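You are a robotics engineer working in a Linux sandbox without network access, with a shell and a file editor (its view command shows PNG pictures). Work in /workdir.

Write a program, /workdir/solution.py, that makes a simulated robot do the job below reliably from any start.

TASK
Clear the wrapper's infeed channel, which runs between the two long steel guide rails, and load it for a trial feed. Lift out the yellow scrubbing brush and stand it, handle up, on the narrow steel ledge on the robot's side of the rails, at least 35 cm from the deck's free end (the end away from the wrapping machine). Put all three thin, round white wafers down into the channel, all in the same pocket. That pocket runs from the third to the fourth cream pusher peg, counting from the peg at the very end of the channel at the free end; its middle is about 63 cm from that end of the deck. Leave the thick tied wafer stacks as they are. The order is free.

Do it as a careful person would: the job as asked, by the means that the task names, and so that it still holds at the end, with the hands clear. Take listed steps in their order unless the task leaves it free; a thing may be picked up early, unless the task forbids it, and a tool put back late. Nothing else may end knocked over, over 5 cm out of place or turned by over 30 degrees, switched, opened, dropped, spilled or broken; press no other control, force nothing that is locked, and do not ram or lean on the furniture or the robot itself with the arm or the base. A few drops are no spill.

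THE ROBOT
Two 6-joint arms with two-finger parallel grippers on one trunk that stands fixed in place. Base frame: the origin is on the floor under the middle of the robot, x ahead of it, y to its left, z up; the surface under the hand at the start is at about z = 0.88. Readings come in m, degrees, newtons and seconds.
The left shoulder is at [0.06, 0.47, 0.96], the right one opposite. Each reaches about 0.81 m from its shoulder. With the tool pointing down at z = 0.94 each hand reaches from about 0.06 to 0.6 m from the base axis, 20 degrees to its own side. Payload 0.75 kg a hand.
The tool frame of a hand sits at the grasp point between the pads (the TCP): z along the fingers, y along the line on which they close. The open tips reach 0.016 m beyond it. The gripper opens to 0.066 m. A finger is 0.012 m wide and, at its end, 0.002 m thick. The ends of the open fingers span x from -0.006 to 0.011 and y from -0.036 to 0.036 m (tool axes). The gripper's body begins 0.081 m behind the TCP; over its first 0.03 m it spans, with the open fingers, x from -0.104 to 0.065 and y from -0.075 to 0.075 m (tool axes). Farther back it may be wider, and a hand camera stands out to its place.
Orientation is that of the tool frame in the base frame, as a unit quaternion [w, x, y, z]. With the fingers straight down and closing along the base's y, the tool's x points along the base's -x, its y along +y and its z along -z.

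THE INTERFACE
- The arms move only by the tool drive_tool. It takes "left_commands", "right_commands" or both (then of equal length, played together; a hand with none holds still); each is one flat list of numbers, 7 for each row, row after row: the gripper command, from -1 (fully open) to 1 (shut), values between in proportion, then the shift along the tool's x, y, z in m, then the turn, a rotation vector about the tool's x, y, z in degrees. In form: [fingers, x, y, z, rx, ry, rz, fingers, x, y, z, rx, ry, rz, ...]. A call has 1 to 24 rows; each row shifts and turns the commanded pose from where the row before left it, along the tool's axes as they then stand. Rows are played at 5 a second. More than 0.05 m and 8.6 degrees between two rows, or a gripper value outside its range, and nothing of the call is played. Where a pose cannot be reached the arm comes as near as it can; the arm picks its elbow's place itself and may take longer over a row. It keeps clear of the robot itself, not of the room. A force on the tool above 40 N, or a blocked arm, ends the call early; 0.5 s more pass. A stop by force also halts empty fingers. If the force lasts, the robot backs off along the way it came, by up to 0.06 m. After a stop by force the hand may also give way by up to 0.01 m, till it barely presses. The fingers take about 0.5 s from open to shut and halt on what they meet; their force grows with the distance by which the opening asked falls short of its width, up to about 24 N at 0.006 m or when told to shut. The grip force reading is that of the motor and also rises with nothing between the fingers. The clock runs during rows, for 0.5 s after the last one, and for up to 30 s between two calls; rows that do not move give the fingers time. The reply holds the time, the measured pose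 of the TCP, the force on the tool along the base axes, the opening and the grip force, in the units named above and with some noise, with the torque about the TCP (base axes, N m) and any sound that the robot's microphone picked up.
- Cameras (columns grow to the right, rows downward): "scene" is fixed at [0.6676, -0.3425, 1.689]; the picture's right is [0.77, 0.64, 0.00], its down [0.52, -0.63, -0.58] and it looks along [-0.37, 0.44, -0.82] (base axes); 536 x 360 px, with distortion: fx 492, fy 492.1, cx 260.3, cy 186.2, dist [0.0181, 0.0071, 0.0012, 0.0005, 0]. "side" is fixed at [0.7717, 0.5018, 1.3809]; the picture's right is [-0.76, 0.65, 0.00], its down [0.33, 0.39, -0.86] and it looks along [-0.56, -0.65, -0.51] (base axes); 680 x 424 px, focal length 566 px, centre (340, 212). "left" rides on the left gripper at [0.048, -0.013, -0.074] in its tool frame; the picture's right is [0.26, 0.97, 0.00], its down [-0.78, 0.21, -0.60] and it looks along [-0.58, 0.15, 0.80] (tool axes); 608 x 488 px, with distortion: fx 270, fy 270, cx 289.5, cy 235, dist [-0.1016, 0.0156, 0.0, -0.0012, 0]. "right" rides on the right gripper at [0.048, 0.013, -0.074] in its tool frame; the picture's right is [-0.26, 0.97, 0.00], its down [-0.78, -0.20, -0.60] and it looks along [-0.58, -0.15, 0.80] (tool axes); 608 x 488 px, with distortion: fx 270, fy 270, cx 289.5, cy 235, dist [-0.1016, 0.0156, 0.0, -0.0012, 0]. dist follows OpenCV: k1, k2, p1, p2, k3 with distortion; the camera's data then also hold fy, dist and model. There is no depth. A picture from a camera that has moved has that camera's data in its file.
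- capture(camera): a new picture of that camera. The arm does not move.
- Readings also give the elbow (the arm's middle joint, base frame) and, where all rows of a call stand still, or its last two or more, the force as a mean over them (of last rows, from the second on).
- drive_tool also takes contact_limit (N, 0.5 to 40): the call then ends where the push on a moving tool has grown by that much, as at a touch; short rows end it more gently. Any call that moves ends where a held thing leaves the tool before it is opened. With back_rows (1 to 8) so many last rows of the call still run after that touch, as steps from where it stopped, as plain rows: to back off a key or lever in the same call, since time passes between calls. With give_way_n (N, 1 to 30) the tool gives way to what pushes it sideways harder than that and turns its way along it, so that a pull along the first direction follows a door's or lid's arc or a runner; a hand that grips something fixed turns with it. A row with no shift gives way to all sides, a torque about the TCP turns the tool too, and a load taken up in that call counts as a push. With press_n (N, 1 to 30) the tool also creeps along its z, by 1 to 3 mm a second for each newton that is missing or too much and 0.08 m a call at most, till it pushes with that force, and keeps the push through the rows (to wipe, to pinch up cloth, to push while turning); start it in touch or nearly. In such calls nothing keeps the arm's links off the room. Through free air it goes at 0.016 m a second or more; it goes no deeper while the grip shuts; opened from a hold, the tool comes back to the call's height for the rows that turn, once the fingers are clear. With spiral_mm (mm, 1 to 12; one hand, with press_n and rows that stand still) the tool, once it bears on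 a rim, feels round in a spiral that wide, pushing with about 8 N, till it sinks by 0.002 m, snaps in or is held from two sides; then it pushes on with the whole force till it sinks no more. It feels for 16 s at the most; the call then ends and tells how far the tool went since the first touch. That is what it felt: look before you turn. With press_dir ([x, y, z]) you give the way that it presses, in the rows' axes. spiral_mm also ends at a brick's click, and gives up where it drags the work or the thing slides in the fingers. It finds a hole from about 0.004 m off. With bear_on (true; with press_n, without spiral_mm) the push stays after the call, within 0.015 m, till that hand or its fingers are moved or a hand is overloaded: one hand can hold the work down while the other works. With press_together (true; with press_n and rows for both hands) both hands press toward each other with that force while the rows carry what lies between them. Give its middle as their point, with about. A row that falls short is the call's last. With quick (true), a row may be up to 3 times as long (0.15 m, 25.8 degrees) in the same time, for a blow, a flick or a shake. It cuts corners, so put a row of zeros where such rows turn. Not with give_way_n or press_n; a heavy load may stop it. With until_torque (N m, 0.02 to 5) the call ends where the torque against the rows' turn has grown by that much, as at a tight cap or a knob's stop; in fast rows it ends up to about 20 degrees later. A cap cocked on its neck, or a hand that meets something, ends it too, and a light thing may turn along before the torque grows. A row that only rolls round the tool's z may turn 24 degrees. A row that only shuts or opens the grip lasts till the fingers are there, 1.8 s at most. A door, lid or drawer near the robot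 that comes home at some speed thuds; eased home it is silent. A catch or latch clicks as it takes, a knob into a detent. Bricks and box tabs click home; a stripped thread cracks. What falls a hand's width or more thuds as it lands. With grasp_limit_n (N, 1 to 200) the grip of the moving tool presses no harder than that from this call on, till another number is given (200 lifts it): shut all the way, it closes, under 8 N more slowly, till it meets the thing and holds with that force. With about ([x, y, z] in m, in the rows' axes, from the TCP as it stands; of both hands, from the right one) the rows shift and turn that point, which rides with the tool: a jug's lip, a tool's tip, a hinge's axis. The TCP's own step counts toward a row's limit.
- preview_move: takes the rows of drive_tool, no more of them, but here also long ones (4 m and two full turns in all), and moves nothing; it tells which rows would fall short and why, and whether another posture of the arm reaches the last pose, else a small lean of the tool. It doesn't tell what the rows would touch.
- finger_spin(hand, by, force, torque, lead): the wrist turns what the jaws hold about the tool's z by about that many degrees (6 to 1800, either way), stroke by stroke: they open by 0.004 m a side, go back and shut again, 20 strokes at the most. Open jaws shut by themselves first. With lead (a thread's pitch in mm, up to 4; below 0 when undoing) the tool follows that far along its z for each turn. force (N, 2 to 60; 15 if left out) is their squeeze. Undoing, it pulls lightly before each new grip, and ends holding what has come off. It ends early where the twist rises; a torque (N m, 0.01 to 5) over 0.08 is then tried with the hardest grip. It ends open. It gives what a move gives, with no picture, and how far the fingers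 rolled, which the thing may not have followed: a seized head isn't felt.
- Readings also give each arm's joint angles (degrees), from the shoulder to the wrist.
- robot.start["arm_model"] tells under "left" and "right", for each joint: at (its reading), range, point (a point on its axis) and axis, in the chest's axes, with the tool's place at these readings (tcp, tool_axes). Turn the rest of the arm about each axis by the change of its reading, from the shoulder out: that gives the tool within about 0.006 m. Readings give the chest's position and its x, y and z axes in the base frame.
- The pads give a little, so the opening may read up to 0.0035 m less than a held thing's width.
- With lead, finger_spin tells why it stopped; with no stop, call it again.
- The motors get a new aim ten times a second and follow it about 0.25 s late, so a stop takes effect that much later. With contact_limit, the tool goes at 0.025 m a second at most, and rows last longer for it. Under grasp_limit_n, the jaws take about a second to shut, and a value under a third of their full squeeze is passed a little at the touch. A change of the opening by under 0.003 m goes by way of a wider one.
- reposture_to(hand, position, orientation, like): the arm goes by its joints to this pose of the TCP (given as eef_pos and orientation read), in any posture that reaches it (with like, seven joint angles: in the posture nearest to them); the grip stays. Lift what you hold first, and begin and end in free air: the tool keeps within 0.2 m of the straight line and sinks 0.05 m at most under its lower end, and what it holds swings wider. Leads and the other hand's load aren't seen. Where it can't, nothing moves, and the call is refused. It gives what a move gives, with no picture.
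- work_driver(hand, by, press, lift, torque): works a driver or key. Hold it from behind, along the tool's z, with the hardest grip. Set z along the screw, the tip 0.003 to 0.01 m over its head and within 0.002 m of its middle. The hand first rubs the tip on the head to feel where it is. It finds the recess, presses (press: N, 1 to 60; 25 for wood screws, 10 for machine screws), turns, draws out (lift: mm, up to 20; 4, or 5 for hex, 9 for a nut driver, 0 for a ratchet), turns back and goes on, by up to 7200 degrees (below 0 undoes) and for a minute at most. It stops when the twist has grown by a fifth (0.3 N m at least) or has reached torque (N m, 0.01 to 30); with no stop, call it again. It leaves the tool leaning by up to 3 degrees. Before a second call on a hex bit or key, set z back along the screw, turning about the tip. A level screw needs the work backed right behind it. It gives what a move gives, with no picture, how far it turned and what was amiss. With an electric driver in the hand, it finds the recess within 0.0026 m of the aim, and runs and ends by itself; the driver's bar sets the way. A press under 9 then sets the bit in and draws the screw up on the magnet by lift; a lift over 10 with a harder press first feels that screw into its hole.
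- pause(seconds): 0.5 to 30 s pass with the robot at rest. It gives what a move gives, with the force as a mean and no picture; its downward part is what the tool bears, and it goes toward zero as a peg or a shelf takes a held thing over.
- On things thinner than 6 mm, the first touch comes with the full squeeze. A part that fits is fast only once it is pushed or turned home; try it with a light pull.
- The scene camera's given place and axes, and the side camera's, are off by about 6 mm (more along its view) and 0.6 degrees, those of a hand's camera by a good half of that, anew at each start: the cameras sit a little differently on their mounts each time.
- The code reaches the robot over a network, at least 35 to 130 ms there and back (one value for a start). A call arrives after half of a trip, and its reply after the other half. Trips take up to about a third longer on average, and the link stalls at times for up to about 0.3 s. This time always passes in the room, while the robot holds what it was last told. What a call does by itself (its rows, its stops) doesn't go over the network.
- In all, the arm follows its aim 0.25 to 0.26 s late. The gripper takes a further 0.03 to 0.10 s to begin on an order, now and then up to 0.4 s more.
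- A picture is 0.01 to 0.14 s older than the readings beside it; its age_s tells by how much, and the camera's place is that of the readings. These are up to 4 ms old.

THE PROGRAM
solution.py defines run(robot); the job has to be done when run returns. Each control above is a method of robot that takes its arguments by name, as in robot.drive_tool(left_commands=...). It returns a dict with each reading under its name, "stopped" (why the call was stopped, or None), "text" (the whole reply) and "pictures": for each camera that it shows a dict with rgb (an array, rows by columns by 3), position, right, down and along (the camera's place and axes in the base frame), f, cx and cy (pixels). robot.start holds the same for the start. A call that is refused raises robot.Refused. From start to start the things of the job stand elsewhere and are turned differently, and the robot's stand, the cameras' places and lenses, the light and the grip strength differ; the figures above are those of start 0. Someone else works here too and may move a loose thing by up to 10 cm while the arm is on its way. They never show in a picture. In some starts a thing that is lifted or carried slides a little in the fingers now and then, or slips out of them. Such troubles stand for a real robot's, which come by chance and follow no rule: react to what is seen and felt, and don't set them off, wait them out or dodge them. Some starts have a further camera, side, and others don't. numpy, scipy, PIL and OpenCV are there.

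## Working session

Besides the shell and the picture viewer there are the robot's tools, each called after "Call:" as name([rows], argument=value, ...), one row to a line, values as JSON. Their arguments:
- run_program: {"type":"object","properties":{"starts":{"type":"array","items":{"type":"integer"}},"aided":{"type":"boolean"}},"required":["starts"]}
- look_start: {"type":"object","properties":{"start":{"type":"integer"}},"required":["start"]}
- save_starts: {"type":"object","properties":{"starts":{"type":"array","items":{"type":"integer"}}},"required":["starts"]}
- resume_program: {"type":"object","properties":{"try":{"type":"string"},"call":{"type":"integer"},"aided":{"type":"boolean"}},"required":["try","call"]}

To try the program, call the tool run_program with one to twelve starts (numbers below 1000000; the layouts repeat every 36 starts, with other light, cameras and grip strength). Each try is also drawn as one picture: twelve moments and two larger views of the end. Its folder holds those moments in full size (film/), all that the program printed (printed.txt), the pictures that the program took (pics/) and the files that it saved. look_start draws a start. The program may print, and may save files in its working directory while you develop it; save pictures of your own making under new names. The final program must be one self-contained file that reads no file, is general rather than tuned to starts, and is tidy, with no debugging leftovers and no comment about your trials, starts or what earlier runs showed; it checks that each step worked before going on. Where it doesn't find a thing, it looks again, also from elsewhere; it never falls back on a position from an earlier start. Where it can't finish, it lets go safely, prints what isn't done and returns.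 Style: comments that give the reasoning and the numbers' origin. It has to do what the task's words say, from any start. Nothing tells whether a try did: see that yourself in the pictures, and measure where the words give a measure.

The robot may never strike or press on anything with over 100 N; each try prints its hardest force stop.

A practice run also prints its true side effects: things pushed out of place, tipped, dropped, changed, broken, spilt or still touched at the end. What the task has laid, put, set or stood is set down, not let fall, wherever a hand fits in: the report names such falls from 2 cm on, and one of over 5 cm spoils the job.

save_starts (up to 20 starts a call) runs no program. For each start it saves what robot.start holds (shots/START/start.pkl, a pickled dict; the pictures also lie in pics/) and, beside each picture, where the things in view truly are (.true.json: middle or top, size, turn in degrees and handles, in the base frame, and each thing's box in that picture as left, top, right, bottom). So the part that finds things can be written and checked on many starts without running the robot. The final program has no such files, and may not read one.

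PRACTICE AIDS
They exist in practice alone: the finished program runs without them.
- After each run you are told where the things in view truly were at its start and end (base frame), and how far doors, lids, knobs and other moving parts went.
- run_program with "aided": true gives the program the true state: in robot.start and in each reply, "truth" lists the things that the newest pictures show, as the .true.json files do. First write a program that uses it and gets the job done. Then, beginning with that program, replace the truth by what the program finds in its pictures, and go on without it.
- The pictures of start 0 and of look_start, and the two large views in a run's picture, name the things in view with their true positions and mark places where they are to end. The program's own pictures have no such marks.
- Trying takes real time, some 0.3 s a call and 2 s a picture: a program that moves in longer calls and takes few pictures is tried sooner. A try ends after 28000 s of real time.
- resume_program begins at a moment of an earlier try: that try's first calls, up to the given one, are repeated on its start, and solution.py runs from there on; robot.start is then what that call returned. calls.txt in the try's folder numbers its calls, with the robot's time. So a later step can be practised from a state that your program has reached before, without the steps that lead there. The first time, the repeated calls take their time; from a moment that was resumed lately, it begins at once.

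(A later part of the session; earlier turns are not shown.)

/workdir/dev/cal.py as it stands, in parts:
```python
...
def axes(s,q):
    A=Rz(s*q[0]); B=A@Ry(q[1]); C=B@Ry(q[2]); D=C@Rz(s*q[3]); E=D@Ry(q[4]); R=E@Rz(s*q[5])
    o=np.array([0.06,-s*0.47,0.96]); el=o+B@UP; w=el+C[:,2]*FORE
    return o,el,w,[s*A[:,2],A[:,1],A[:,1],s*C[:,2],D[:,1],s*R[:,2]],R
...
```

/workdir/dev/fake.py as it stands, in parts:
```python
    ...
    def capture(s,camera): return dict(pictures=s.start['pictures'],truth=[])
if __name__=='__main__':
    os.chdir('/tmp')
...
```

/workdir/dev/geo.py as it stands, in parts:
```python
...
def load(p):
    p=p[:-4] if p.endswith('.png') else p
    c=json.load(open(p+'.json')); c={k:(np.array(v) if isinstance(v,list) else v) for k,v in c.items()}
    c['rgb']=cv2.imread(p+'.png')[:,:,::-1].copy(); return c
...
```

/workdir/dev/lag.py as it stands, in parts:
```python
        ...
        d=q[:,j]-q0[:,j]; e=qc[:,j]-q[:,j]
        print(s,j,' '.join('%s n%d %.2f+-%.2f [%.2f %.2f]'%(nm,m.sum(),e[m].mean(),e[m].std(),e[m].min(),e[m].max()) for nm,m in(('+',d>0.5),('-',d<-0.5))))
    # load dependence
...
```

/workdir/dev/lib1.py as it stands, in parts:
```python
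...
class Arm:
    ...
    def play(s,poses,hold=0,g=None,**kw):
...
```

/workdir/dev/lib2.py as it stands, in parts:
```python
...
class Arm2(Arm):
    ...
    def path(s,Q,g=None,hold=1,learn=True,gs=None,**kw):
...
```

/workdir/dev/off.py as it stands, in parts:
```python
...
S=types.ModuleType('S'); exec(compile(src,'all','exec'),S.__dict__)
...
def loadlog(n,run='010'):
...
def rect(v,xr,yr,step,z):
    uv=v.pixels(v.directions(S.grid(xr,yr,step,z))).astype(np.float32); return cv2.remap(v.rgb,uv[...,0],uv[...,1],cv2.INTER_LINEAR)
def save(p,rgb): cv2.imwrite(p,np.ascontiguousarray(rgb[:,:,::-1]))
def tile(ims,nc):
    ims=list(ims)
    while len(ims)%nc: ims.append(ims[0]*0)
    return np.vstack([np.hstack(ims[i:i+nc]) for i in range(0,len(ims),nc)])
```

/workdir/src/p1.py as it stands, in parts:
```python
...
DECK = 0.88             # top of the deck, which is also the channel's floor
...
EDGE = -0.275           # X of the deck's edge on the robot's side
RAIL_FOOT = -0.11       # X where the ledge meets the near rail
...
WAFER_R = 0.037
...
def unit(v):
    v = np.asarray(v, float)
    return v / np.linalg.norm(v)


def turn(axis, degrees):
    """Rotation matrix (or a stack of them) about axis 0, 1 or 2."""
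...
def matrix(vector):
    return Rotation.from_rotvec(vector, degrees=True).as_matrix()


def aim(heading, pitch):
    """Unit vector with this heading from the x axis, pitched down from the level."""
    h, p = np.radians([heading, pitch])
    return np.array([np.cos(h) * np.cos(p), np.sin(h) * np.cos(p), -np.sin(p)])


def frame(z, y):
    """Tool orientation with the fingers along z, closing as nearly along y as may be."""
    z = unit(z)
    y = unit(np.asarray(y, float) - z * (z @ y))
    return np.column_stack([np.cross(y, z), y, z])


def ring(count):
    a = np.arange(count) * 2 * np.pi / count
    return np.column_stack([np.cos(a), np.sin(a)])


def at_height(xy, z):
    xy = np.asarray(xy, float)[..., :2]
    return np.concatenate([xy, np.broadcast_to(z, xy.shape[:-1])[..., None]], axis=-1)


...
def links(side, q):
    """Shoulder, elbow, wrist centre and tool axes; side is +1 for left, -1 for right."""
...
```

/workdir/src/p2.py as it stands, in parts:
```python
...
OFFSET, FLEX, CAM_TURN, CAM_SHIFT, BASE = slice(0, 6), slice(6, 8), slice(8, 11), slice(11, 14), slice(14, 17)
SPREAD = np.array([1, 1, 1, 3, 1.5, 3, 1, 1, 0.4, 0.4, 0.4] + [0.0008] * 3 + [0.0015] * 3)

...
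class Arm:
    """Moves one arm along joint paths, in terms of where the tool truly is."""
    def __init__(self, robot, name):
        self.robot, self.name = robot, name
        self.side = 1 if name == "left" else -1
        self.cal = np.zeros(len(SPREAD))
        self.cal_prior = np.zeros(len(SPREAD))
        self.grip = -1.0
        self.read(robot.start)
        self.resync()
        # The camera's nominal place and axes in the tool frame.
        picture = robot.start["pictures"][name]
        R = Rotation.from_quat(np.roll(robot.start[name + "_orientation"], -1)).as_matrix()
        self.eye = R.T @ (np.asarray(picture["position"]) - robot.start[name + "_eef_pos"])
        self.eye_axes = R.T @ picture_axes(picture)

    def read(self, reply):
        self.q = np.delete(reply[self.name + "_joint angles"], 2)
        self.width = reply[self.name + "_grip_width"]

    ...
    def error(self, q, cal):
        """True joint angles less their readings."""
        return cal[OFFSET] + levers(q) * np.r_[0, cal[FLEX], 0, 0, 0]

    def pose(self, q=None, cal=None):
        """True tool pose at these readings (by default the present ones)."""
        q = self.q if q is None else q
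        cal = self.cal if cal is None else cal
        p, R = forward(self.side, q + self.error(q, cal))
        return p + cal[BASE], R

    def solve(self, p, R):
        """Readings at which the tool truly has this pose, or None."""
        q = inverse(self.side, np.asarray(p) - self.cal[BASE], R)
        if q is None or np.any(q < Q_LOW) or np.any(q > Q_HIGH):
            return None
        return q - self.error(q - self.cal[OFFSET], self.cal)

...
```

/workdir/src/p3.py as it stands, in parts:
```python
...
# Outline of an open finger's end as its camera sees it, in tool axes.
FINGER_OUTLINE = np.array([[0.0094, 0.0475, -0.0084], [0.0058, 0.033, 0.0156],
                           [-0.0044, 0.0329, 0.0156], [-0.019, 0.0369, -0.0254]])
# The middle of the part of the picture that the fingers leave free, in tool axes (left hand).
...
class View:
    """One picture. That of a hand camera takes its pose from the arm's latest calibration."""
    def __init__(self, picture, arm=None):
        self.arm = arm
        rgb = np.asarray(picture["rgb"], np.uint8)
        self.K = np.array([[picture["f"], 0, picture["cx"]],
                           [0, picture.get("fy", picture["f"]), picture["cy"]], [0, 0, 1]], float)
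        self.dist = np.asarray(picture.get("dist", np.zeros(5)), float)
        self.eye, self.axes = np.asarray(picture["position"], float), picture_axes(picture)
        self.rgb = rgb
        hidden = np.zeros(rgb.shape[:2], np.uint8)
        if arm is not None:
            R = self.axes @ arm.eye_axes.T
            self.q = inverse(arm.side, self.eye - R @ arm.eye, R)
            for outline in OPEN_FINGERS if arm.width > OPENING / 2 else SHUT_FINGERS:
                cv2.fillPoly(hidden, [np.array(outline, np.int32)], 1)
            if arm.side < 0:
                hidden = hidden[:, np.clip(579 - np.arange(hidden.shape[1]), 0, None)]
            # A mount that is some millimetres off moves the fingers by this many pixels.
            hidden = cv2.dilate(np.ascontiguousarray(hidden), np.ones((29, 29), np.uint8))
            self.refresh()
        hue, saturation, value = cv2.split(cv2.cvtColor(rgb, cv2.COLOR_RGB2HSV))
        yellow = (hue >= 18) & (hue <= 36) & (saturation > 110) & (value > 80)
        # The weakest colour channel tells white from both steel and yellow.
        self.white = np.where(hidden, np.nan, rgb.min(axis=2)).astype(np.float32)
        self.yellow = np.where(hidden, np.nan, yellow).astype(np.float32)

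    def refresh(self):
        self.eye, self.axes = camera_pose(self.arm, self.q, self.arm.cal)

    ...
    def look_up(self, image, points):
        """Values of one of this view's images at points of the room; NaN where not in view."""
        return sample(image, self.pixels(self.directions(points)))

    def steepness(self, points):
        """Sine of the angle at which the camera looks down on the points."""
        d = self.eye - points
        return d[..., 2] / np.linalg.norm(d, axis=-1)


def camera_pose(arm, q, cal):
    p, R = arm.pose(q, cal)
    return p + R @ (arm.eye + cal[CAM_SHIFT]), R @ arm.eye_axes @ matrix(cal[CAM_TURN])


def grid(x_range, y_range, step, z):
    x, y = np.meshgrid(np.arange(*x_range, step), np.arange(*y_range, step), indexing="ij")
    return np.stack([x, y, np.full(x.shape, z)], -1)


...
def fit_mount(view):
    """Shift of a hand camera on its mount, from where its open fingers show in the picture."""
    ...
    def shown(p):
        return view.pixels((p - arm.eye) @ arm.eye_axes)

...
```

```bash
cd /workdir && python3 - <<'E'
s=open('src/p3.py').read()
s=s.replace('''        hue, saturation, value = cv2.split(cv2.cvtColor(rgb, cv2.COLOR_RGB2HSV))
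        yellow = (hue >= 18) & (hue <= 36) & (saturation > 110) & (value > 80)
        # The weakest colour channel tells white from both steel and yellow.
        self.white = np.where(hidden, np.nan, rgb.min(axis=2)).astype(np.float32)
''','''        # The weakest colour channel tells white from both steel and yellow. Cameras differ
        # in brightness, so it is scaled to the brightest that this camera has shown.
        white = rgb.min(axis=2)
        level = max(np.percentile(white, 99.7), 50.0)
        if arm is not None:
            level = arm.white_level = max(level, 0.9 * arm.white_level)
        self.white = np.where(hidden, np.nan, white / level).astype(np.float32)
        hue, saturation, value = cv2.split(cv2.cvtColor(rgb, cv2.COLOR_RGB2HSV))
        yellow = (hue >= 18) & (hue <= 36) & (saturation > 110) & (value > 0.33 * level)
''')
s=s.replace('''    def steepness(self, points):''','''    def on_plane(self, directions, z):
        """Where directions in the camera's axes meet the level plane at height z."""
        rays = directions @ self.axes.T
        return self.eye + rays * ((z - self.eye[2]) / rays[..., 2])[..., None]

    def steepness(self, points):''')
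open('src/p3.py','w').write(s)
s=open('src/p2.py').read()
s=s.replace("""        self.grip = -1.0
""","""        self.grip = -1.0
        self.white_level = 0.0
""")
open('src/p2.py','w').write(s)
E
cat > src/p4.py <<'E'


# --------------------------------------------------------------------------
# Finding wafers and lines
# --------------------------------------------------------------------------

RIM = DECK + 0.003      # height of a lying wafer's outline as seen from above
WHITE = 0.72            # a wafer is at least this bright, on the scale of View.white


def fit_disc(view, centre, z=RIM, share=0.55):
    """Centre of the wafer near centre, from its outline; None if none shows there.

    Lamps mirrored in the steel are as white as a wafer, but their edge is soft
    and not round, so a sharp round rim is asked for over this share of the way round.
    """
    spokes = ring(48)
    radii = np.arange(0.022, 0.0521, 0.0005)
    spot = at_height(centre, z)
    pixel = np.linalg.norm(view.eye - spot) / view.K[0, 0]
    for _ in range(2):
        profile = view.look_up(view.white, at_height(centre + spokes[:, None] * radii[:, None], z))
        # How much darker it gets within about two pixels, along each spoke.
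        sigma = max(0.7 * pixel, 0.0006) / 0.0005
        drop = np.nan_to_num(-gaussian_filter1d(profile, sigma, axis=1, order=1) * sigma * 2.5)
        drop[~(np.roll(profile, int(2.5 * sigma), axis=1) > WHITE)] = 0
        sharp = drop.max(axis=1) > 0.06
        if sharp.mean() < share:
            return None
        rim = (centre + spokes * radii[drop.argmax(axis=1), None])[sharp]
        fit = least_squares(lambda c: (np.linalg.norm(rim - c[:2], axis=1) - c[2]) * 1000,
                            np.r_[centre, WAFER_R], loss="cauchy", x_scale=1e-3)
        centre, radius = fit.x[:2], fit.x[2]
    on_rim = np.sum(np.abs(fit.fun) < 1.2 + 500 * pixel) / len(spokes)
    face = view.look_up(view.white, at_height(centre + np.vstack([ring(16) * r for r in (0.01, 0.02, 0.028)]), z))
    face = face[np.isfinite(face)]
    # Tied stacks are white too, but striped, so the face has to be even.
    if on_rim < share or abs(radius - WAFER_R) > 0.0045 or np.mean(face > WHITE) < 0.9:
        return None
    return centre


def find_discs(view, x_range):
    """Centres of all wafers that lie flat at deck height within x_range."""
    step = 0.002
    points = grid(x_range, view.eye[1] + np.array([-0.5, 0.5]), step, RIM)
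    plane = view.look_up(view.white, points)
    plane[view.steepness(points) < 0.5] = np.nan
    pad = 22
    plane = np.pad(plane, pad, constant_values=np.nan)
    rows, columns = points.shape[:2]
    score = np.zeros((rows, columns), np.float32)
    for spoke in ring(20):
        # Bright just inside a wafer's rim and darker just outside it.
        inner, outer = (plane[i:i + rows, j:j + columns]
                        for i, j in np.round(pad + np.outer([0.031, 0.043], spoke) / step).astype(int))
        score += np.nan_to_num(np.clip((inner - outer) / 0.1, -1, 1)) * (inner > WHITE) / 20
    score = cv2.GaussianBlur(score, (0, 0), 1.5)
    centres = []
    while score.max() > 0.4:
        peak = points[np.unravel_index(score.argmax(), score.shape)][:2]
        score[np.linalg.norm(points[..., :2] - peak, axis=-1) < 0.04] = 0
        centre = fit_disc(view, peak)
        if centre is not None and all(np.linalg.norm(centre - other) > 0.02 for other in centres):
            centres.append(centre)
    return centres
E
cat > dev/t1.py <<'E'
import sys; sys.path.insert(0,'/workdir/dev')
from off import *
for n in (1,3,5,13,24,29,33,34):
    robot,arms,V,W,B,(cx,y0)=loadlog(n); t=time.time(); out=[]
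    for k,v in enumerate(V[1:]):
        D=S.find_discs(v,(cx-0.33,cx+0.05))
        vis=[i for i,w in enumerate(W) if np.isfinite(v.look_up(v.white,S.at_height(w+S.ring(12)*0.04,0.883))).mean()>0.8 and v.steepness(S.at_height(w,0.883))>0.5]
        s=''
        for d in D:
            e=np.linalg.norm(W-d,axis=1); s+=' %d:%.0f'%(e.argmin(),e.min()*1e3) if e.min()<0.05 else ' FP%s'%(d-[cx,y0]).round(2)
        miss=[i for i in vis if not any(np.linalg.norm(W[i]-d)<0.05 for d in D)]
        if s or miss: out.append('%d%s[%s%s]'%(k+1,v.arm.name[0],s,' miss%s'%miss if miss else ''))
    print(n,round(time.time()-t,1),*out)
E
python3 dev/t1.py
```

```text
1 0.5 1l[ 0:20] 4l[ 0:7 1:11] 5l[ 2:11 miss[1]] 6l[ 1:9] 7l[ 0:18 2:23] 8l[ 2:10 1:10] 14r[ 2:7 1:22] 15r[ 1:5] 16r[ 1:7 miss[0]] 17r[ 1:9] 18r[ 1:9 0:32]
3 0.4 1l[ 0:40] 4l[ 0:15 miss[1]] 5l[ 0:13 miss[2]] 6l[ miss[1, 2]] 7l[ 2:21 0:18 miss[1]] 8l[ 1:20 0:12 miss[2]] 11r[ 2:21] 14r[ 2:3] 15r[ 1:3 0:7] 16r[ 1:20 0:33] 17r[ 1:7 0:4 2:15] 18r[ 0:20 1:14 2:13]
5 0.5 4l[ 0:4] 5l[ 2:10 0:10 miss[1]] 6l[ 1:13 miss[0]] 7l[ 2:6 1:6 0:11] 8l[ 0:10 1:8 2:9] 11r[ miss[2]] 14r[ 1:29 miss[2]] 15r[ 0:24 1:22] 16r[ 1:13 miss[0]] 17r[ 0:25 1:23 miss[2]] 18r[ 1:20 2:14 miss[0]]
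13 0.4 4l[ 1:20 0:14] 5l[ 0:15 2:22 miss[1]] 6l[ 1:15 0:10] 7l[ 2:31 1:24 0:17] 8l[ 2:21 1:19 0:15] 11r[ 1:4 2:2] 14r[ 2:1 1:2 0:4] 15r[ 0:2] 16r[ 0:4] 17r[ 0:5 2:2 miss[1]] 18r[ 0:2]
24 0.6 1l[ 0:27] 4l[ 1:12 0:10 2:15] 5l[ 0:7 1:8 2:10] 6l[ 1:6 2:8] 7l[ 0:13 miss[1]] 8l[ 2:11 1:9] 14r[ 2:1 1:3 0:7] 15r[ 1:7 0:7 2:9] 16r[ 0:10 1:8 2:9] 17r[ 2:8 1:11 0:15] 18r[ 2:7 1:10 0:15]
29 0.5 4l[ 0:18] 5l[ 0:19] 6l[ 0:15] 7l[ miss[0]] 8l[ 0:15 1:42] 11r[ 2:24 1:22] 14r[ 0:30 miss[2]] 15r[ 0:31] 16r[ 0:29] 17r[ 0:30] 18r[ 0:25]
33 0.5 1l[ 0:38 miss[1]] 4l[ 1:31 0:37 2:43] 5l[ 1:36 miss[2]] 6l[ 2:37] 7l[ miss[0, 1, 2]] 8l[ 2:33 1:30] 14r[ 1:7 2:10] 15r[ 1:13 2:13] 16r[ 2:8 1:8] 17r[ 1:35 2:26] 18r[ 2:17 1:16 0:13]
34 0.5 4l[ 0:8 2:5] 5l[ 1:9 2:7] 6l[ 1:7 2:4] 7l[ 0:12 miss[1]] 8l[ 1:6 2:3] 14r[ 2:9 1:14] 15r[ 1:9 2:6] 16r[ 1:9 2:2] 17r[ 1:6 2:3] 18r[ 1:8 2:4 0:22]
```

```bash
cd /workdir && cat > src/p5.py <<'E'


# --------------------------------------------------------------------------
# Calibration
# --------------------------------------------------------------------------

def group(sightings, gate):
    """Sort sightings (view, direction) into wafers: lists of sightings that lie within gate."""
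    groups, middles = [], []
    for view, direction in sorted(sightings, key=lambda s: (s[0].axes @ s[1])[2]):   # steepest first
        spot = view.on_plane(direction, RIM)
        distances = [np.inf if any(v is view for v, _ in members) else np.linalg.norm(middle - spot)
                     for members, middle in zip(groups, middles)]
        if distances and min(distances) < gate:
            k = int(np.argmin(distances))
            groups[k].append((view, direction))
            middles[k] = middles[k] + (spot - middles[k]) / len(groups[k])
        else:
            groups.append([(view, direction)])
            middles.append(spot)
    return groups, middles


def adjust(arms, views, groups, marks, cx):
    """Fit both arms' calibrations, and cx, so that all the views agree.

    groups are the sightings of each wafer; marks are points (view, direction, X, z)
    on the machine's long lines. Returns cx and the typical miss that is left, in m.
    """
    groups = [members for members in groups if len(members) > 1]
    seen = [(v, d, RIM) for members in groups for v, d in members] + [(v, d, z) for v, d, _, z in marks]
    wafer = np.array([k for k, members in enumerate(groups) for _ in members], int)
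    line_x = np.array([mark[2] for mark in marks])
    which = np.array([views.index(v) for v, _, _ in seen], int)
    directions, heights = np.array([s[1] for s in seen]), np.array([s[2] for s in seen])
    spots = np.array([v.on_plane(d, z) for v, d, z in seen])
    # About one pixel, more where the view is slanted, and a little for the joints' play.
    noise = np.array([0.0005 + np.linalg.norm(v.eye - p) / v.K[0, 0] * 0.6 / v.steepness(p)
                      for (v, _, _), p in zip(seen, spots)])
    # Points along one line share much of their error, so each counts for less.
    noise[len(wafer):] *= 1.5
    joints = np.array([v.q for v in views])
    owned = [np.array([v.arm is arm for v in views]) for arm in arms]
    size = len(SPREAD)

    def misses(x):
        eyes, axes = np.zeros((len(views), 3)), np.zeros((len(views), 3, 3))
        for k, arm in enumerate(arms):
            cal = arm.cal_prior + x[k * size:(k + 1) * size] * SPREAD
            eyes[owned[k]], axes[owned[k]] = camera_pose(arm, joints[owned[k]], cal)
        rays = np.einsum("nij,nj->ni", axes[which], directions)
        p = eyes[which] + rays * ((heights - eyes[which, 2]) / rays[:, 2])[:, None]
        places = x[2 * size + 1:].reshape(-1, 2) / 1000
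        return np.r_[(p[:len(wafer), :2] - places[wafer]).T.ravel(),
                     p[len(wafer):, 0] - line_x - x[2 * size] / 1000]

    weights = 1 / np.r_[noise[:len(wafer)], noise]
    start = np.concatenate([(arm.cal - arm.cal_prior) / SPREAD for arm in arms] + [[cx * 1000]]
                           + [spots[:len(wafer)][wafer == k, :2].mean(axis=0) * 1000 for k in range(len(groups))])
    # The last term only keeps cx where it was as long as no line has been found.
    fit = least_squares(lambda x: np.r_[misses(x) * weights, x[:2 * size], (x[2 * size] - cx * 1000) / 100],
                        start, loss="soft_l1", max_nfev=25)
    for k, arm in enumerate(arms):
        arm.cal = arm.cal_prior + fit.x[k * size:(k + 1) * size] * SPREAD
    for view in views:
        view.refresh()
    return fit.x[2 * size] / 1000, float(np.median(np.abs(misses(fit.x))))
E
cat > dev/t2.py <<'E'
import sys; sys.path.insert(0,'/workdir/dev')
from off import *
import matplotlib; matplotlib.use('Agg'); import matplotlib.pyplot as plt
E
python3 -c "import matplotlib" ; cat > dev/t2.py <<'E'
import sys; sys.path.insert(0,'/workdir/dev')
from off import *
def wcal(n):
    robot,arms,V,W,B,(cx,y0)=loadlog(n); V=V[1:]; A=list(arms.values())
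    for a in A:
        a.cal_prior[S.CAM_SHIFT]=np.median([S.fit_mount(v) for v in V if v.arm is a][:3],0); a.cal=a.cal_prior.copy()
    for v in V: v.refresh()
    for gate in(0.05,0.02,0.01):
        si=[(v,S.unit(v.directions(S.at_height(c,S.RIM)))) for v in V for c in S.find_discs(v,(cx-0.33,cx+0.05))]
        G,M=S.group(si,gate); _,m=S.adjust(A,V,G,[],cx)
    G,M=S.group(si,gate)
    return robot,A,V,W,B,cx,y0,G,M,m
if __name__=='__main__':
  ims=[]
  for n in (1,3,5,13,24,29,33,34):
    t=time.time(); robot,A,V,W,B,cx,y0,G,M,m=wcal(n)
    print(n,round(time.time()-t,1),'miss %.2f'%(m*1e3),[(len(g),((p[:2]-W[np.linalg.norm(W-p[:2],axis=1).argmin()])*1e3).round(1).tolist()) for g,p in zip(G,M)])
    for a in A: print('    ',a.cal[:11].round(1),(a.cal[14:]*1e3).round(1))
    cols=[]
    for v in sorted(V,key=lambda v:v.eye[0]):
        P=S.grid((cx-0.31,cx+0.12),(v.eye[1]-0.2,v.eye[1]+0.2),0.0005,0.88)[:,::8]; I=v.look_up(v.white,P)
        ok=np.isfinite(I).sum(1)>15; pr=np.where(ok,np.nanmedian(np.where(ok[:,None],I,0),1),0)
        cols.append(np.repeat((pr*255).clip(0,255)[:,None],11,1))
    im=np.repeat(np.hstack(cols+[np.zeros((len(pr),14))])[...,None],3,2).astype(np.uint8)
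    for X in(-0.275,-0.11,-0.04,0,0.04,0.1): im[int((X+0.31)/0.0005),-14:]=(255,0,0)
    ims.append(im)
  save('/workdir/pics/a.png',np.hstack(ims))
E
python3 dev/t2.py
```

```text
1 3.4 miss 0.17 [(4, [2.0, -3.3]), (5, [5.2, -1.6]), (8, [3.2, -2.6])]
     [ 1.   0.3 -0.1 -1.8 -1.9  0.7  0.  -0.1  0.4  0.3  0.1] [-0.1 -0.5 -0.1]
     [-0.3  0.4 -0.2 -0.9  0.6  2.6 -0.1 -0.1  0.3 -0.2 -0. ] [ 0.1  0.5 -0. ]
3 3.1 miss 0.15 [(7, [0.8, 2.5]), (9, [1.1, 2.2]), (6, [0.6, 2.2])]
     [ 1.4  0.1  0.2 -4.3 -0.5  1.9  0.2  0.1  0.4 -0.  -0. ] [-0.2  0.1  0.1]
     [-0.8  0.  -0.1  2.4 -0.3  1.1  0.  -0.   0.4 -0.2 -0.1] [ 0.2 -0.1 -0.1]
5 3.2 miss 0.30 [(7, [5.3, 0.4]), (7, [6.2, -1.1]), (8, [5.9, -0.5])]
     [-0.4  0.3 -0.5  0.6 -0.9  0.3  0.1 -0.2  0.7  0.  -0. ] [ 0.2 -0.5 -0.1]
     [ 2.   0.2 -0.2 -6.4 -1.3  0.8  0.  -0.1  0.5 -0.1 -0.1] [-0.2  0.5 -0.4]
13 3.3 miss 0.21 [(6, [2.4, -2.1]), (10, [4.4, -2.7]), (6, [1.6, -1.7])]
     [ 0.6  0.2 -0.2 -0.3 -2.5 -1.2  0.1 -0.   0.5  0.  -0. ] [-0.1  0.  -0.2]
     [-0.5  0.1  0.1  0.2 -0.1 -0.4 -0.1  0.   0.5  0.1  0. ] [ 0.1 -0.  -0. ]
24 3.9 miss 0.23 [(9, [2.1, 0.5]), (9, [2.0, 1.2]), (9, [2.4, 0.8])]
     [ 0.9  0.1 -0.1 -2.5 -0.9  0.8  0.  -0.1  0.4 -0.1 -0.1] [-0.1 -0.  -0.2]
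     [-0.2  0.1  0.2  0.5 -1.1 -2.  -0.1 -0.1  0.4 -0.2 -0.2] [ 0.1  0.  -0.1]
29 3.3 miss 0.24 [(1, [12.7, 4.1]), (9, [6.3, 3.8]), (2, [11.8, 4.2])]
     [-0.5 -0.1 -0.2  1.5 -1.   1.7  0.2 -0.   0.2  0.1 -0. ] [0.1 0.1 0. ]
     [ 0.1  0.1 -0.3  1.9 -3.6 -1.   0.2 -0.   0.4 -0.2 -0.1] [-0.1 -0.1 -0.1]
33 3.3 miss 0.16 [(7, [-7.9, 1.7]), (9, [-8.0, 1.9]), (3, [-6.6, 0.6])]
     [ 1.4  0.3  0.1 -5.1  1.2 -1.   0.1 -0.1  0.7  0.3  0.2] [-0.2 -0.2 -0. ]
     [-1.  -0.1  0.2  2.6  2.7  0.5 -0.5 -0.   0.3  0.2  0.1] [ 0.2  0.2 -0.1]
34 3.1 miss 0.22 [(9, [0.6, 5.1]), (9, [-0.8, 4.9]), (3, [-1.5, 3.0])]
     [-0.5 -0.  -0.   0.1  0.7  0.8  0.1 -0.   0.6  0.2  0.1] [0.1 0.3 0.1]
     [-0.   0.1 -0.6  1.4 -0.2 -1.8  0.3 -0.2  0.2  0.  -0. ] [-0.1 -0.3 -0.2]Traceback (most recent call last):
  File "<string>", line 1, in <module>
    import matplotlib
ModuleNotFoundError: No module named 'matplotlib'
```

View /workdir/pics/a.png

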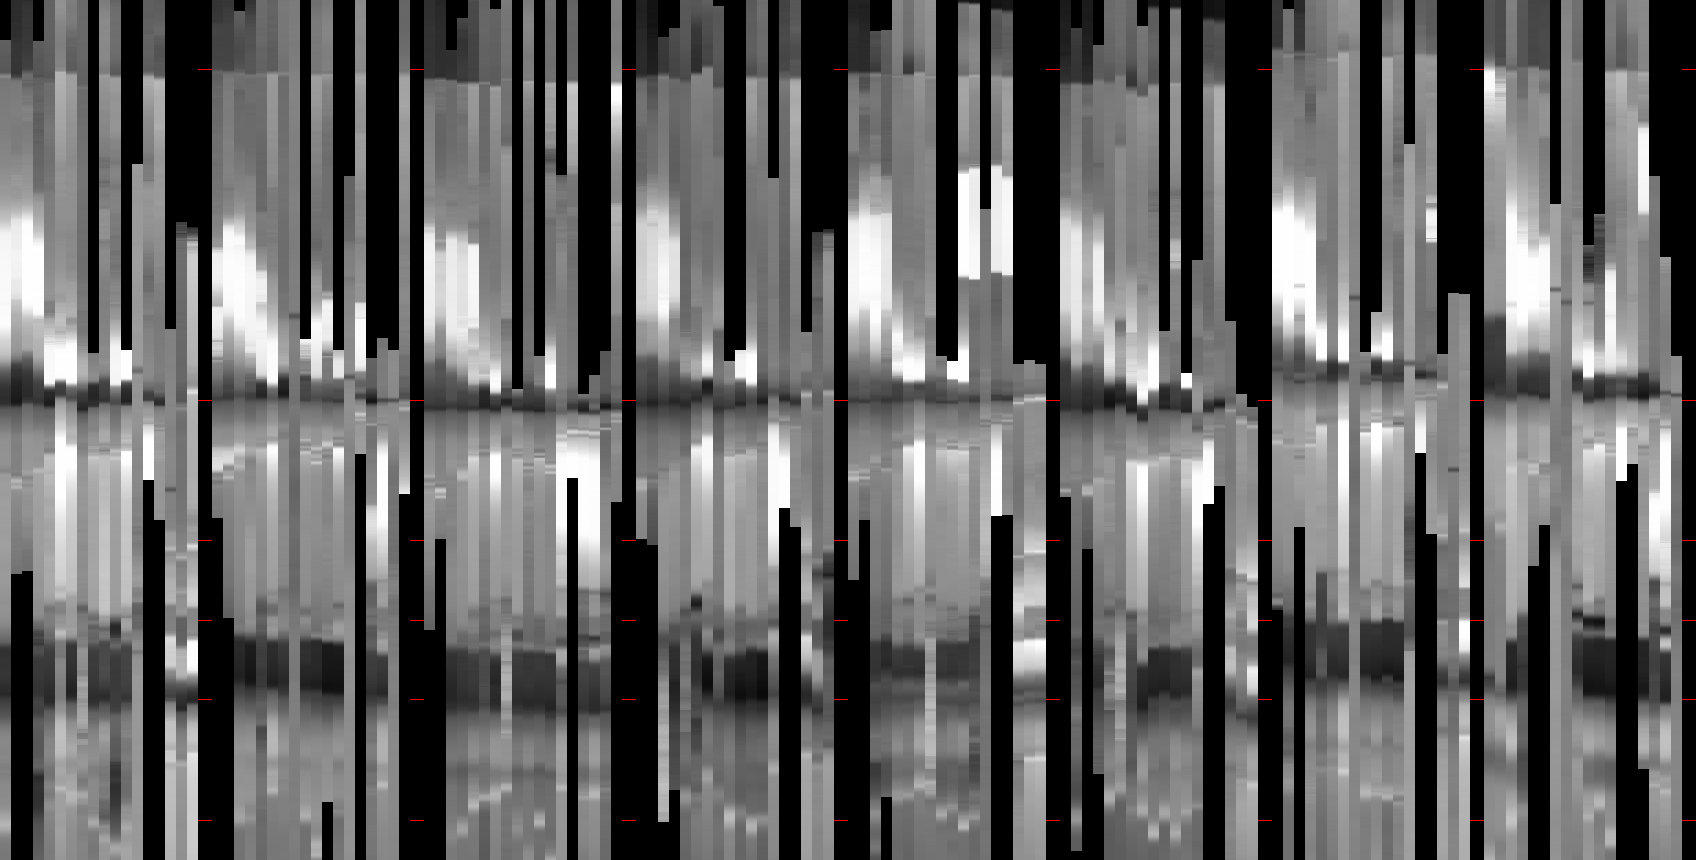

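```bash
cd /workdir && python3 - <<'E'
s=open('src/p3.py').read()
s=s.replace('''[[0.0094, 0.0475, -0.0084], [0.0058, 0.033, 0.0156],
                           [-0.0044, 0.0329, 0.0156], [-0.019, 0.0369, -0.0254]])''','''[[0.0126, 0.0475, -0.0076], [0.009, 0.033, 0.0164],
                           [-0.0012, 0.0329, 0.0164], [-0.0158, 0.0369, -0.0246]])''')
open('src/p3.py','w').write(s)
s=open('src/p5.py').read()
s=s.replace("0.0005 + np.linalg.norm(v.eye - p) / v.K[0, 0] * 0.6","0.0003 + np.linalg.norm(v.eye - p) / v.K[0, 0] * 0.25").replace("About one pixel","A quarter of a pixel")
open('src/p5.py','w').write(s)
E
cat >> src/p4.py <<'E'


def rises(view, xs, ys):
    """How sharply the deck plane gets brighter toward +x: a row over xs for each stretch about ys.

    The deck's edge and the rail's foot both show as such a rise: from the floor to
    the steel, and from the dark mirror image of the rail to the rail itself.
    """
    x, y, dy = np.meshgrid(xs, ys, np.linspace(-0.015, 0.015, 13), indexing="ij")
    points = np.stack([x, y + dy, np.full(x.shape, DECK)], -1)
    profile = np.log(view.look_up(view.white, points).mean(axis=2).T + 0.1)
    middle = points[len(xs) // 2, :, 6]
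    profile[view.steepness(middle) < 0.55] = np.nan
    pixel = np.median(np.linalg.norm(middle - view.eye, axis=1)) / view.K[0, 0]
    sigma = max(0.6 * pixel, 0.0005) / (xs[1] - xs[0])
    return np.nan_to_num(gaussian_filter1d(profile, sigma, axis=1, order=1) * sigma * 2.5)


def shows_line(view, cx, X):
    """From the robot's side the deck's front hides its edge; from beyond, the rail hides its foot."""
    return view.eye[0] > cx + EDGE - 0.03 if X == EDGE else view.eye[0] < cx + RAIL_FOOT - 0.03


def find_line(view, cx, X, gate, ys=None):
    """Points on the line at X, one for each stretch of it that shows within gate of its expected place."""
    ys = view.eye[1] + np.arange(-0.3, 0.31, 0.04) if ys is None else np.asarray(ys)
    xs = cx + X + np.arange(-gate - 0.005, gate + 0.005, 0.00025)
    rise = rises(view, xs, ys)
    best = rise.argmax(axis=1)
    good = (rise.max(axis=1) > 0.1) & (np.abs(xs[best] - cx - X) < gate) & shows_line(view, cx, X)
    return at_height(np.column_stack([xs[best], ys])[good], DECK)


def find_centre_line(views, rough):
    """cx, as the place where most stretches show both lines at their known distance."""
    step = 0.001
    xs = rough + np.arange(-0.40, 0.0, step)
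    candidates = rough + np.arange(-0.1, 0.1, step)
    score = np.zeros(len(candidates))
    for view in views:
        rise = rises(view, xs, view.eye[1] + np.arange(-0.3, 0.31, 0.04))
        votes = maximum_filter1d(np.clip(rise, 0, 0.25), 7, axis=1).sum(axis=0)
        for X in (EDGE, RAIL_FOOT):
            score += np.interp(candidates + X, xs, votes)
    return candidates[gaussian_filter1d(score, 2).argmax()]
E
cat > dev/t3.py <<'E'
import sys; sys.path.insert(0,'/workdir/dev')
from off import *
def full(n,use=(S.EDGE,S.RAIL_FOOT),run='010'):
    robot,arms,V,W,B,(cx,y0)=loadlog(n,run); V=V[1:]; A=list(arms.values())
    for a in A:
        a.cal_prior[S.CAM_SHIFT]=np.median([S.fit_mount(v) for v in V if v.arm is a][:3],0); a.cal=a.cal_prior.copy()
    for v in V: v.refresh()
    c=cx+0.03
    for gate,lg in((0.05,0),(0.02,0),(0.01,0.012),(0.006,0.004)):
        si=[(v,S.unit(v.directions(S.at_height(p,S.RIM)))) for v in V for p in S.find_discs(v,(c-0.36,c+0.0))]
        G,M=S.group(si,gate); marks=[]
        if lg:
            if lg>0.01: c=S.find_centre_line(V,c); c0=c
            marks=[(v,S.unit(v.directions(p)),X,S.DECK) for v in V for X in use for p in S.find_line(v,c,X,lg)]
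        c,m=S.adjust(A,V,G,marks,c)
    G,M=S.group(si,gate)
    return robot,A,V,W,B,cx,y0,G,M,m,c,c0,marks
if __name__=='__main__':
  for use in((S.EDGE,),(S.EDGE,S.RAIL_FOOT)):
   for n in (1,3,5,13,24,29,33,34):
    t=time.time(); robot,A,V,W,B,cx,y0,G,M,m,c,c0,marks=full(n,use)
    e=[np.concatenate([S.find_line(v,c,X,0.006)[:,0]-c-X for v in V])*1e3 for X in(S.EDGE,S.RAIL_FOOT)]
    print(n,round(time.time()-t,1),'miss %.2f cx %.1f %.1f'%(m*1e3,(c0-cx)*1e3,(c-cx)*1e3),[(len(x),round(np.median(x),1),round(1.48*np.median(np.abs(x-np.median(x))),1)) for x in e],[(len(g),((p[:2]-W[np.linalg.norm(W-p[:2],axis=1).argmin()])*1e3).round(1).tolist()) for g,p in zip(G,M)],A[0].cal[8:11].round(1),A[1].cal[8:11].round(1))
E
python3 dev/t3.py | sed 's/np.float64//g'
```

```text
1 3.9 miss 0.25 cx 1.0 2.8 [(43, (0.0), (0.4)), (96, (-1.5), (0.4))] [(4, [2.8, -0.5]), (5, [3.1, 0.0]), (8, [2.9, -0.1])] [-0.1  0.2  0.1] [-0.2 -0.1  0. ]
3 4.1 miss 0.15 cx 1.0 1.1 [(37, (0.0), (0.4)), (81, (-0.5), (0.4))] [(7, [1.1, 2.8]), (9, [1.4, 3.4]), (6, [0.7, 2.9])] [-0.1 -0.1  0. ] [-0.  -0.1 -0. ]
5 4.4 miss 0.21 cx 6.0 5.3 [(48, (0.0), (0.4)), (96, (-0.6), (0.6))] [(7, [5.6, -2.4]), (8, [5.7, -2.8]), (7, [5.7, -3.1])] [ 0.1 -0.1 -0.1] [-0.2 -0.  -0.1]
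13 4.1 miss 0.25 cx 4.0 3.9 [(55, (0.0), (0.4)), (100, (-0.5), (0.7))] [(6, [4.3, 1.2]), (10, [4.6, 1.5]), (6, [4.3, 1.1])] [ 0.1 -0.   0. ] [-0.   0.2  0. ]
24 4.3 miss 0.20 cx 1.0 1.9 [(37, (0.0), (0.4)), (97, (-0.5), (0.4))] [(9, [2.3, 1.4]), (9, [2.1, 1.3]), (9, [2.5, 1.3])] [-0.2 -0.2 -0.1] [-0.1 -0.2 -0.4]
29 4.3 miss 0.19 cx 9.0 9.6 [(52, (0.0), (0.4)), (99, (-0.5), (0.7))] [(1, [10.3, -0.1]), (9, [10.2, -1.3]), (2, [10.5, -0.7])] [-0.3 -0.1 -0.1] [-0.1 -0.1 -0.1]
33 4.3 miss 0.24 cx -9.0 -9.5 [(37, (0.0), (0.7)), (97, (-0.7), (1.1))] [(7, [-9.2, 3.8]), (3, [-9.1, 3.3]), (9, [-8.8, 3.2])] [0.3 0.1 0.1] [-0.2  0.3  0. ]
34 4.4 miss 0.20 cx -1.0 -0.5 [(30, (0.0), (0.4)), (114, (-0.5), (1.1))] [(9, [0.2, 1.5]), (9, [-0.2, 1.6]), (3, [0.1, 0.5])] [0.  0.1 0. ] [-0.3  0.2 -0.1]
1 4.5 miss 0.24 cx 1.0 2.6 [(43, (0.3), (0.4)), (99, (0.0), (0.4))] [(4, [3.4, -1.3]), (5, [3.7, 1.5]), (8, [3.6, 0.1])] [0.  0.2 0.1] [-0.1 -0.2  0. ]
3 4.4 miss 0.31 cx 1.0 -4.6 [(37, (0.0), (0.4)), (90, (0.0), (0.4))] [(7, [-3.3, 4.0]), (9, [-3.8, 5.6]), (6, [-4.5, 4.7])] [-0.1 -0.1  0.1] [-0.1 -0.2 -0. ]
5 4.5 miss 0.25 cx 6.0 4.6 [(48, (0.3), (0.4)), (97, (-0.2), (0.4))] [(7, [5.2, -2.0]), (8, [5.3, -2.9]), (7, [5.4, -3.4])] [ 0.1 -0.1 -0.1] [-0.2 -0.1 -0.2]
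13 4.1 miss 0.23 cx 4.0 4.1 [(56, (0.0), (0.4)), (99, (0.0), (0.4))] [(6, [5.0, 1.2]), (9, [5.1, 2.0]), (6, [4.9, 0.8])] [-0.1 -0.   0.1] [-0.   0.1 -0. ]
24 5.6 miss 0.20 cx 1.0 2.3 [(37, (0.0), (0.4)), (97, (0.0), (0.4))] [(9, [3.0, 1.8]), (9, [2.8, 1.3]), (9, [3.2, 1.5])] [-0.2 -0.2 -0.1] [-0.1 -0.2 -0.5]
29 5.1 miss 0.24 cx 9.0 11.7 [(53, (0.0), (0.4)), (98, (0.0), (0.4))] [(1, [12.8, -1.5]), (10, [12.7, -0.5]), (2, [13.6, -1.6])] [-0.3 -0.1 -0.1] [-0.1 -0.  -0. ]
33 5.7 miss 0.48 cx -9.0 -11.9 [(37, (0.3), (0.7)), (108, (0.0), (1.1))] [(7, [-11.6, 5.1]), (9, [-10.4, 4.1]), (3, [-11.1, 5.2])] [0.1 0.1 0.1] [ 0.2  0.2 -0. ]
34 5.4 miss 0.42 cx -1.0 -1.1 [(30, (-0.1), (0.6)), (112, (0.0), (0.7))] [(9, [-0.4, 3.6]), (8, [-0.6, 4.6]), (3, [-0.8, 4.2])] [-0.3  0.   0. ] [-0.2  0.2  0.1]
```

```bash
cd /workdir && cat > dev/t4.py <<'E'
import sys; sys.path.insert(0,'/workdir/dev')
from t3 import *
import scipy.optimize as so
FIT={}
def hook(f,x0,**k):
    if 'max_nfev' not in k: return so.least_squares(f,x0,**k)
    g=f
    if FIT.get('gold') is not None: g=lambda x:np.r_[f(x),(x[34]-FIT['gold'])*10]
    r=so.least_squares(g,x0,**k); FIT['r']=r; return r
S.least_squares=hook
def poses(a,cx,y0):
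    s=a.side; out=[]
    R=S.frame(S.aim(0,16),[0,0,s]); out.append(a.solve(np.array([cx-0.29,0.05*s,0.905]),R))
    for h in(-90,-75,-60,-45):
        R=S.frame(S.aim(h*s,45),[0,0,s]); q=a.solve(np.array([cx,y0,0.93]),R)
        if q is not None: break
    out.append(q); return out
def tips(a,q,x,k): return a.pose(q,a.cal_prior+x[k*17:k*17+17]*S.SPREAD)[0]*1e3-[x[34],0,0]
if __name__=='__main__':
  for n in (1,3,5,13,24,29,33,34):
    FIT['gold']=None
    robot,A,V,W,B,cx,y0,G,M,m,c,c0,marks=full(n); r=FIT['r']; C=np.linalg.inv(r.jac.T@r.jac)
    FIT['gold']=cx*1e3; c2,m2=S.adjust(A,V,G,marks,c); r2=FIT['r']
    print(n,'cx err %.1f sd %.1f cost %.1f gold %.1f'%((c-cx)*1e3,C[34,34]**.5,r.cost,r2.cost))
    for k,a in enumerate(A):
        o=[]
        for q in poses(a,cx,y0):
            if q is None: continue
            J=np.array([tips(a,q,r.x+1e-3*e,k)-tips(a,q,r.x,k) for e in np.eye(len(r.x))]).T/1e-3
            o+=['sd',np.sqrt(np.diag(J@C@J.T)).round(1),'d',(tips(a,q,r.x,k)-tips(a,q,r2.x,k)).round(1)]
        print('   ',*o,a.cal[:8].round(1),(a.cal[14:]*1e3).round(1))
E
python3 dev/t4.py
```

```text
1 cx err 2.6 sd 5.7 cost 29.2 gold 29.3
    sd [0.7 1.5 0.7] d [-0. -0.  0.] sd [0.4 1.5 1.3] d [-0.  0. -0.] [ 0.6  0.8  0.  -1.8 -2.1  0.8 -0.5 -0.3] [-6.9 -0.3  2.4]
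    sd [1.  1.5 0.7] d [-0.1  0.1  0. ] [ 0.2  0.8 -0.  -0.9  0.5  2.5 -0.4 -0.2] [1.9 0.3 3.4]
3 cx err -4.6 sd 5.6 cost 64.6 gold 65.2
    sd [0.8 2.3 0.7] d [ 0.3  0.1 -0.2] sd [0.5 2.4 1. ] d [ 0.2 -0.6 -0. ] [ 1.4  0.2  0.3 -4.5 -0.6  2.1 -0.   0.3] [-0.5  2.   1.2]
    sd [0.8 2.3 0.9] d [ 0.   0.1 -0. ] [ 0.2 -0.7  1.9  2.3 -0.9  1.9 -0.7 -0.8] [ 8.8 -2.  -0.2]
5 cx err 4.6 sd 1.7 cost 22.2 gold 25.2
    sd [0.7 1.6 0.7] d [-0.5 -0.3  0.1] [-0.   0.3 -0.1  0.6 -0.9  0.5 -0.  -0.6] [-1.8 -1.   0.8]
    sd [0.7 1.6 0.7] d [-0.2 -0.1  0.1] sd [0.4 1.5 1.2] d [-0.1 -0.3  0.1] [ 1.9  0.4 -0.1 -6.5 -1.   1.  -0.2 -0.7] [-5.5  1.   0.2]
13 cx err 4.1 sd 3.4 cost 26.4 gold 27.9
    sd [0.7 1.7 0.7] d [-0.1  0.1  0. ] [ 0.   0.3  0.  -0.2 -2.6 -1.2 -0.1 -0.1] [-6.8  0.8  0.3]
    sd [0.7 1.7 0.7] d [-0.3  0.1  0.1] sd [0.6 1.7 0.7] d [-0.  -0.3  0.2] [-0.1  0.6 -0.3  0.4 -0.2 -0.6 -0.6  0.2] [-0.8 -0.8  0.9]
24 cx err 2.3 sd 1.6 cost 18.8 gold 19.9
    sd [1.  1.8 0.6] d [-0.2 -0.   0.1] [ 0.8  0.3 -0.1 -2.5 -0.9  0.8 -0.5 -0.4] [-2.9  0.8 -0.6]
    sd [0.7 1.7 0.7] d [-0.2  0.2  0.1] sd [0.4 1.6 1.1] d [-0.1 -0.2  0.1] [-0.1  0.1  0.6  0.5 -1.4 -1.8 -0.2 -0.7] [-0.8 -0.8  2.4]
29 cx err 11.7 sd 3.2 cost 19.7 gold 30.1
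    sd [0.9 2.2 0.7] d [-0.8 -1.   0. ] [-0.5 -0.1 -0.4  1.7 -1.3  1.5  0.  -0.5] [-7.   1.3 -0.6]
    sd [0.7 2.1 0.7] d [-0.  -0.2 -0. ] sd [0.7 2.  0.8] d [-0.  -0.3  0. ] [-0.8  0.2 -0.4  1.9 -3.6 -1.3  0.3 -0.3] [-14.3  -1.3   0.8]
33 cx err -11.9 sd 3.4 cost 86.8 gold 97.4
    sd [1.  2.3 0.7] d [ 1.1  1.2 -0.2] sd [0.9 2.2 0.9] d [ 0.1 -0.1 -0.1] [ 1.7  0.  -0.2 -5.9  1.5 -0.5 -0.   0.4] [ 7.2  1.4 -0.4]
    sd [0.8 2.1 1.3] d [0.1 0.1 0. ] [-0.3  0.5  1.2  2.6  2.2  0.7 -1.6 -1.6] [14.6 -1.4  5.4]
34 cx err -1.1 sd 1.9 cost 60.2 gold 60.3
    sd [1.3 4.8 0.8] d [ 0.1  0.  -0. ] sd [0.7 4.8 1.1] d [ 0.1 -0.2 -0. ] [-0.3  0.2 -0.8  0.2  0.9  0.6  0.   0.8] [ 2.1  3.8 -0.8]
    sd [1.2 4.8 0.8] d [ 0.1 -0.  -0.1] [ 0.2 -0.1  0.4  1.2 -0.8 -1.7 -0.4 -0.9] [-0.6 -3.8 -1.2]
```

```bash
cd /workdir && cat > dev/t5.py <<'E'
import sys; sys.path.insert(0,'/workdir/dev')
from t4 import *
base_pose=S.Arm.pose; SP0=S.SPREAD.copy()
def pose(self,q=None,cal=None):
    q=self.q if q is None else q; cal=self.cal if cal is None else cal; e=cal[17:]
    sh,el,w,R=S.links(self.side,q)
    g=np.zeros(np.shape(q)); qq=np.moveaxis(q,-1,0)
    up=S.turn(2,-self.side*qq[0])@S.turn(1,qq[1]); fo=up@S.turn(1,qq[2]); D=fo@S.turn(2,-self.side*qq[3])
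    com=R@np.array([-0.012,0,0.075]); tq=np.cross(com,[0,0,-1.])
    g[...,3]=(tq*fo[...,2]).sum(-1)*-self.side*e[5]/0.07; g[...,4]=(tq*D[...,1]).sum(-1)*e[6]/0.07
    g[...,3]+=np.tanh((tq*fo[...,2]).sum(-1)*-self.side/0.005)*e[7]; g[...,4]+=np.tanh((tq*D[...,1]).sum(-1)/0.005)*e[8]
    Q=q+self.error(q,cal)+g+e[9:15]*(q-[30,20,50,0,90,0])/100
    sh,el,w,R=S.links(self.side,Q)
    p=sh+(el-sh)*(1+e[2])+(w-el)*(1+e[3])+R[...,2]*S.HAND*(1+e[4])
    T=S.matrix([e[0],e[1],0]); return (p-sh)@T.T+sh+cal[S.BASE],T@R
D=[full(n) for n in(1,3,5,13,24,29,33,34)]
S.Arm.pose=pose
for d in D:
    for a in d[1]: a.cal0=np.r_[a.cal,np.zeros(15)]; a.cal_prior=np.r_[a.cal_prior,np.zeros(15)]
for name,idx,sd in(('none',[],0),('tilt',[0,1],0.5),('len',[2,3,4],0.005),('wflex',[5,6],0.5),('wplay',[7,8],0.3),('scale',range(9,15),0.5)):
    ex=np.ones(15)*1e-9; ex[list(idx)]=sd; S.SPREAD=np.r_[SP0[:14],0.005,0.003,0.003,ex]; out=[]; val=[]
    for robot,A,V,W,B,cx,y0,G,M,m,c,c0,marks in D:
        for a in A: a.cal=a.cal0.copy()
        c2,m2=S.adjust(A,V,G,marks,c); out.append('%.1f(%.0f)'%(FIT['r'].cost,(c2-cx)*1e3)); val.append(np.r_[A[0].cal[17:][list(idx)],A[1].cal[17:][list(idx)]].round(3 if name=='len' else 1))
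    print(name,*out); 
    if len(idx)<4: print('      ',*val)
E
python3 dev/t5.py
```

```text
none 23.2(3) 59.3(-4) 20.9(4) 23.5(5) 17.1(3) 16.5(12) 81.9(-12) 56.4(-1)
       [] [] [] [] [] [] [] []
tilt 19.1(3) 58.4(-4) 16.2(5) 22.4(4) 15.4(2) 15.8(11) 80.9(-12) 54.8(-2)
       [ 0.4 -0.  -0.5 -0.2] [ 0.2 -0.  -0.3  0.3] [ 0.2  0.  -0.5  0.4] [ 0.3  0.1 -0.2  0.2] [ 0.2  0.6 -0.2  0.3] [-0.   0.4 -0.1  0.1] [ 0.2  0.3 -0.3  0.1] [-0.2  0.1 -0.2  0.5]
len 20.2(3) 58.1(-4) 18.0(5) 21.6(5) 16.8(3) 16.4(12) 79.8(-11) 54.9(-1)
       [0.005 0.006 0.    0.005 0.005 0.   ] [-0.001  0.001 -0.004  0.005 -0.003 -0.002] [ 0.001  0.002 -0.     0.004  0.007  0.002] [ 0.001  0.002 -0.005 -0.     0.006 -0.002] [0.001 0.001 0.    0.002 0.001 0.001] [-0.    -0.     0.     0.001  0.001 -0.   ] [ 0.    -0.    -0.001  0.012  0.001  0.004] [-0.004 -0.003 -0.005  0.001  0.001  0.002]
wflex 22.5(3) 47.3(-5) 18.5(4) 22.2(4) 16.4(2) 16.5(12) 78.4(-12) 48.6(-2)
       [-0.   0.1  0.1 -0.1] [ 0.2  0.2  0.7 -0.5] [ 0.  -0.1  0.1 -0.2] [0.2 0.2 0.1 0.2] [ 0.1 -0.   0.1 -0.1] [-0.  0. -0.  0.] [ 0.2 -0.   0.1 -0.4] [-0.   0.5  0.1 -0.8]
wplay 22.2(3) 38.0(-4) 19.0(4) 22.1(4) 16.6(2) 16.4(12) 81.2(-12) 54.4(-1)
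       [ 0.  -0.3  0.  -0.2] [ 0.1  0.4  0.3 -1.2] [ 0.1  0.   0.1 -0. ] [ 0.1 -0.1  0.   0.1] [ 0.   0.   0.  -0.1] [ 0.  -0.  -0.  -0.1] [ 0.1 -0.   0.  -0.1] [-0.1  0.1  0.1 -0.3]
scale 19.3(1) 44.0(-4) 17.6(4) 21.4(4) 15.2(2) 15.5(11) 74.3(-12) 46.5(-0)
```

```bash
cd /workdir && sed -i 's/\[0.0008\] \* 3 + \[0.0015\] \* 3)/[0.0008] * 3 + [0.008, 0.004, 0.003])/' src/p1.py src/p2.py && cat > dev/t6.py <<'E'
import sys; sys.path.insert(0,'/workdir/dev')
from t3 import *
D={}
for n in(1,3,5,13,24,29,33,34):
    robot,A,V,W,B,cx,y0,G,M,m,c,c0,marks=full(n)
    dy=np.mean([p[1]-W[np.linalg.norm(W-p[:2],axis=1).argmin()][1] for p in M])
    D[n]=([a.cal for a in A],c,y0+dy)
pickle.dump(D,open('/workdir/dev/cals.pkl','wb'))
E
python3 dev/t6.py; cat >> dev/off.py <<'E'
def calibrated(n):
    robot,arms,V,W,B,(cx,y0)=loadlog(n); cals,c,y=pickle.load(open('/workdir/dev/cals.pkl','rb'))[n]
    for a,cal in zip(arms.values(),cals): a.cal=cal
    for v in V[1:]: v.refresh()
    d=np.array([c-cx,y-y0]); return list(arms.values()),V[1:],W+d,np.r_[B['centre'][:2]+d,B['yaw']],c,y
E
python3 - <<'E'
import sys; sys.path.insert(0,'/workdir/dev')
from off import *
ims=[]
for n in (24,34):
    A,V,W,B,cx,y0=calibrated(n)
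    for v in V:
        P=S.grid((cx-0.045,cx+0.045),(y0-0.72,y0+0.42),0.0014,0.915); ok=np.isfinite(v.look_up(v.white,P))&(v.steepness(P)>0.5)
        if ok[32].mean()<0.2: continue
        im=rect(v,(cx-0.045,cx+0.045),(y0-0.72,y0+0.42),0.0014,0.915)*ok[...,None]
        cv2.putText(im,'%.2f %.2f'%(v.eye[0]-cx,v.eye[1]-y0),(2,12),0,0.4,(0,255,0),1)
        for Y in list(S.PEGS)+[-0.628]: im[:5,int((Y+0.72)/0.0014)]=(255,0,0)
        ims.append(im)
save('/workdir/pics/a.png',tile(ims,2))
E
```

```text
(no output)
```

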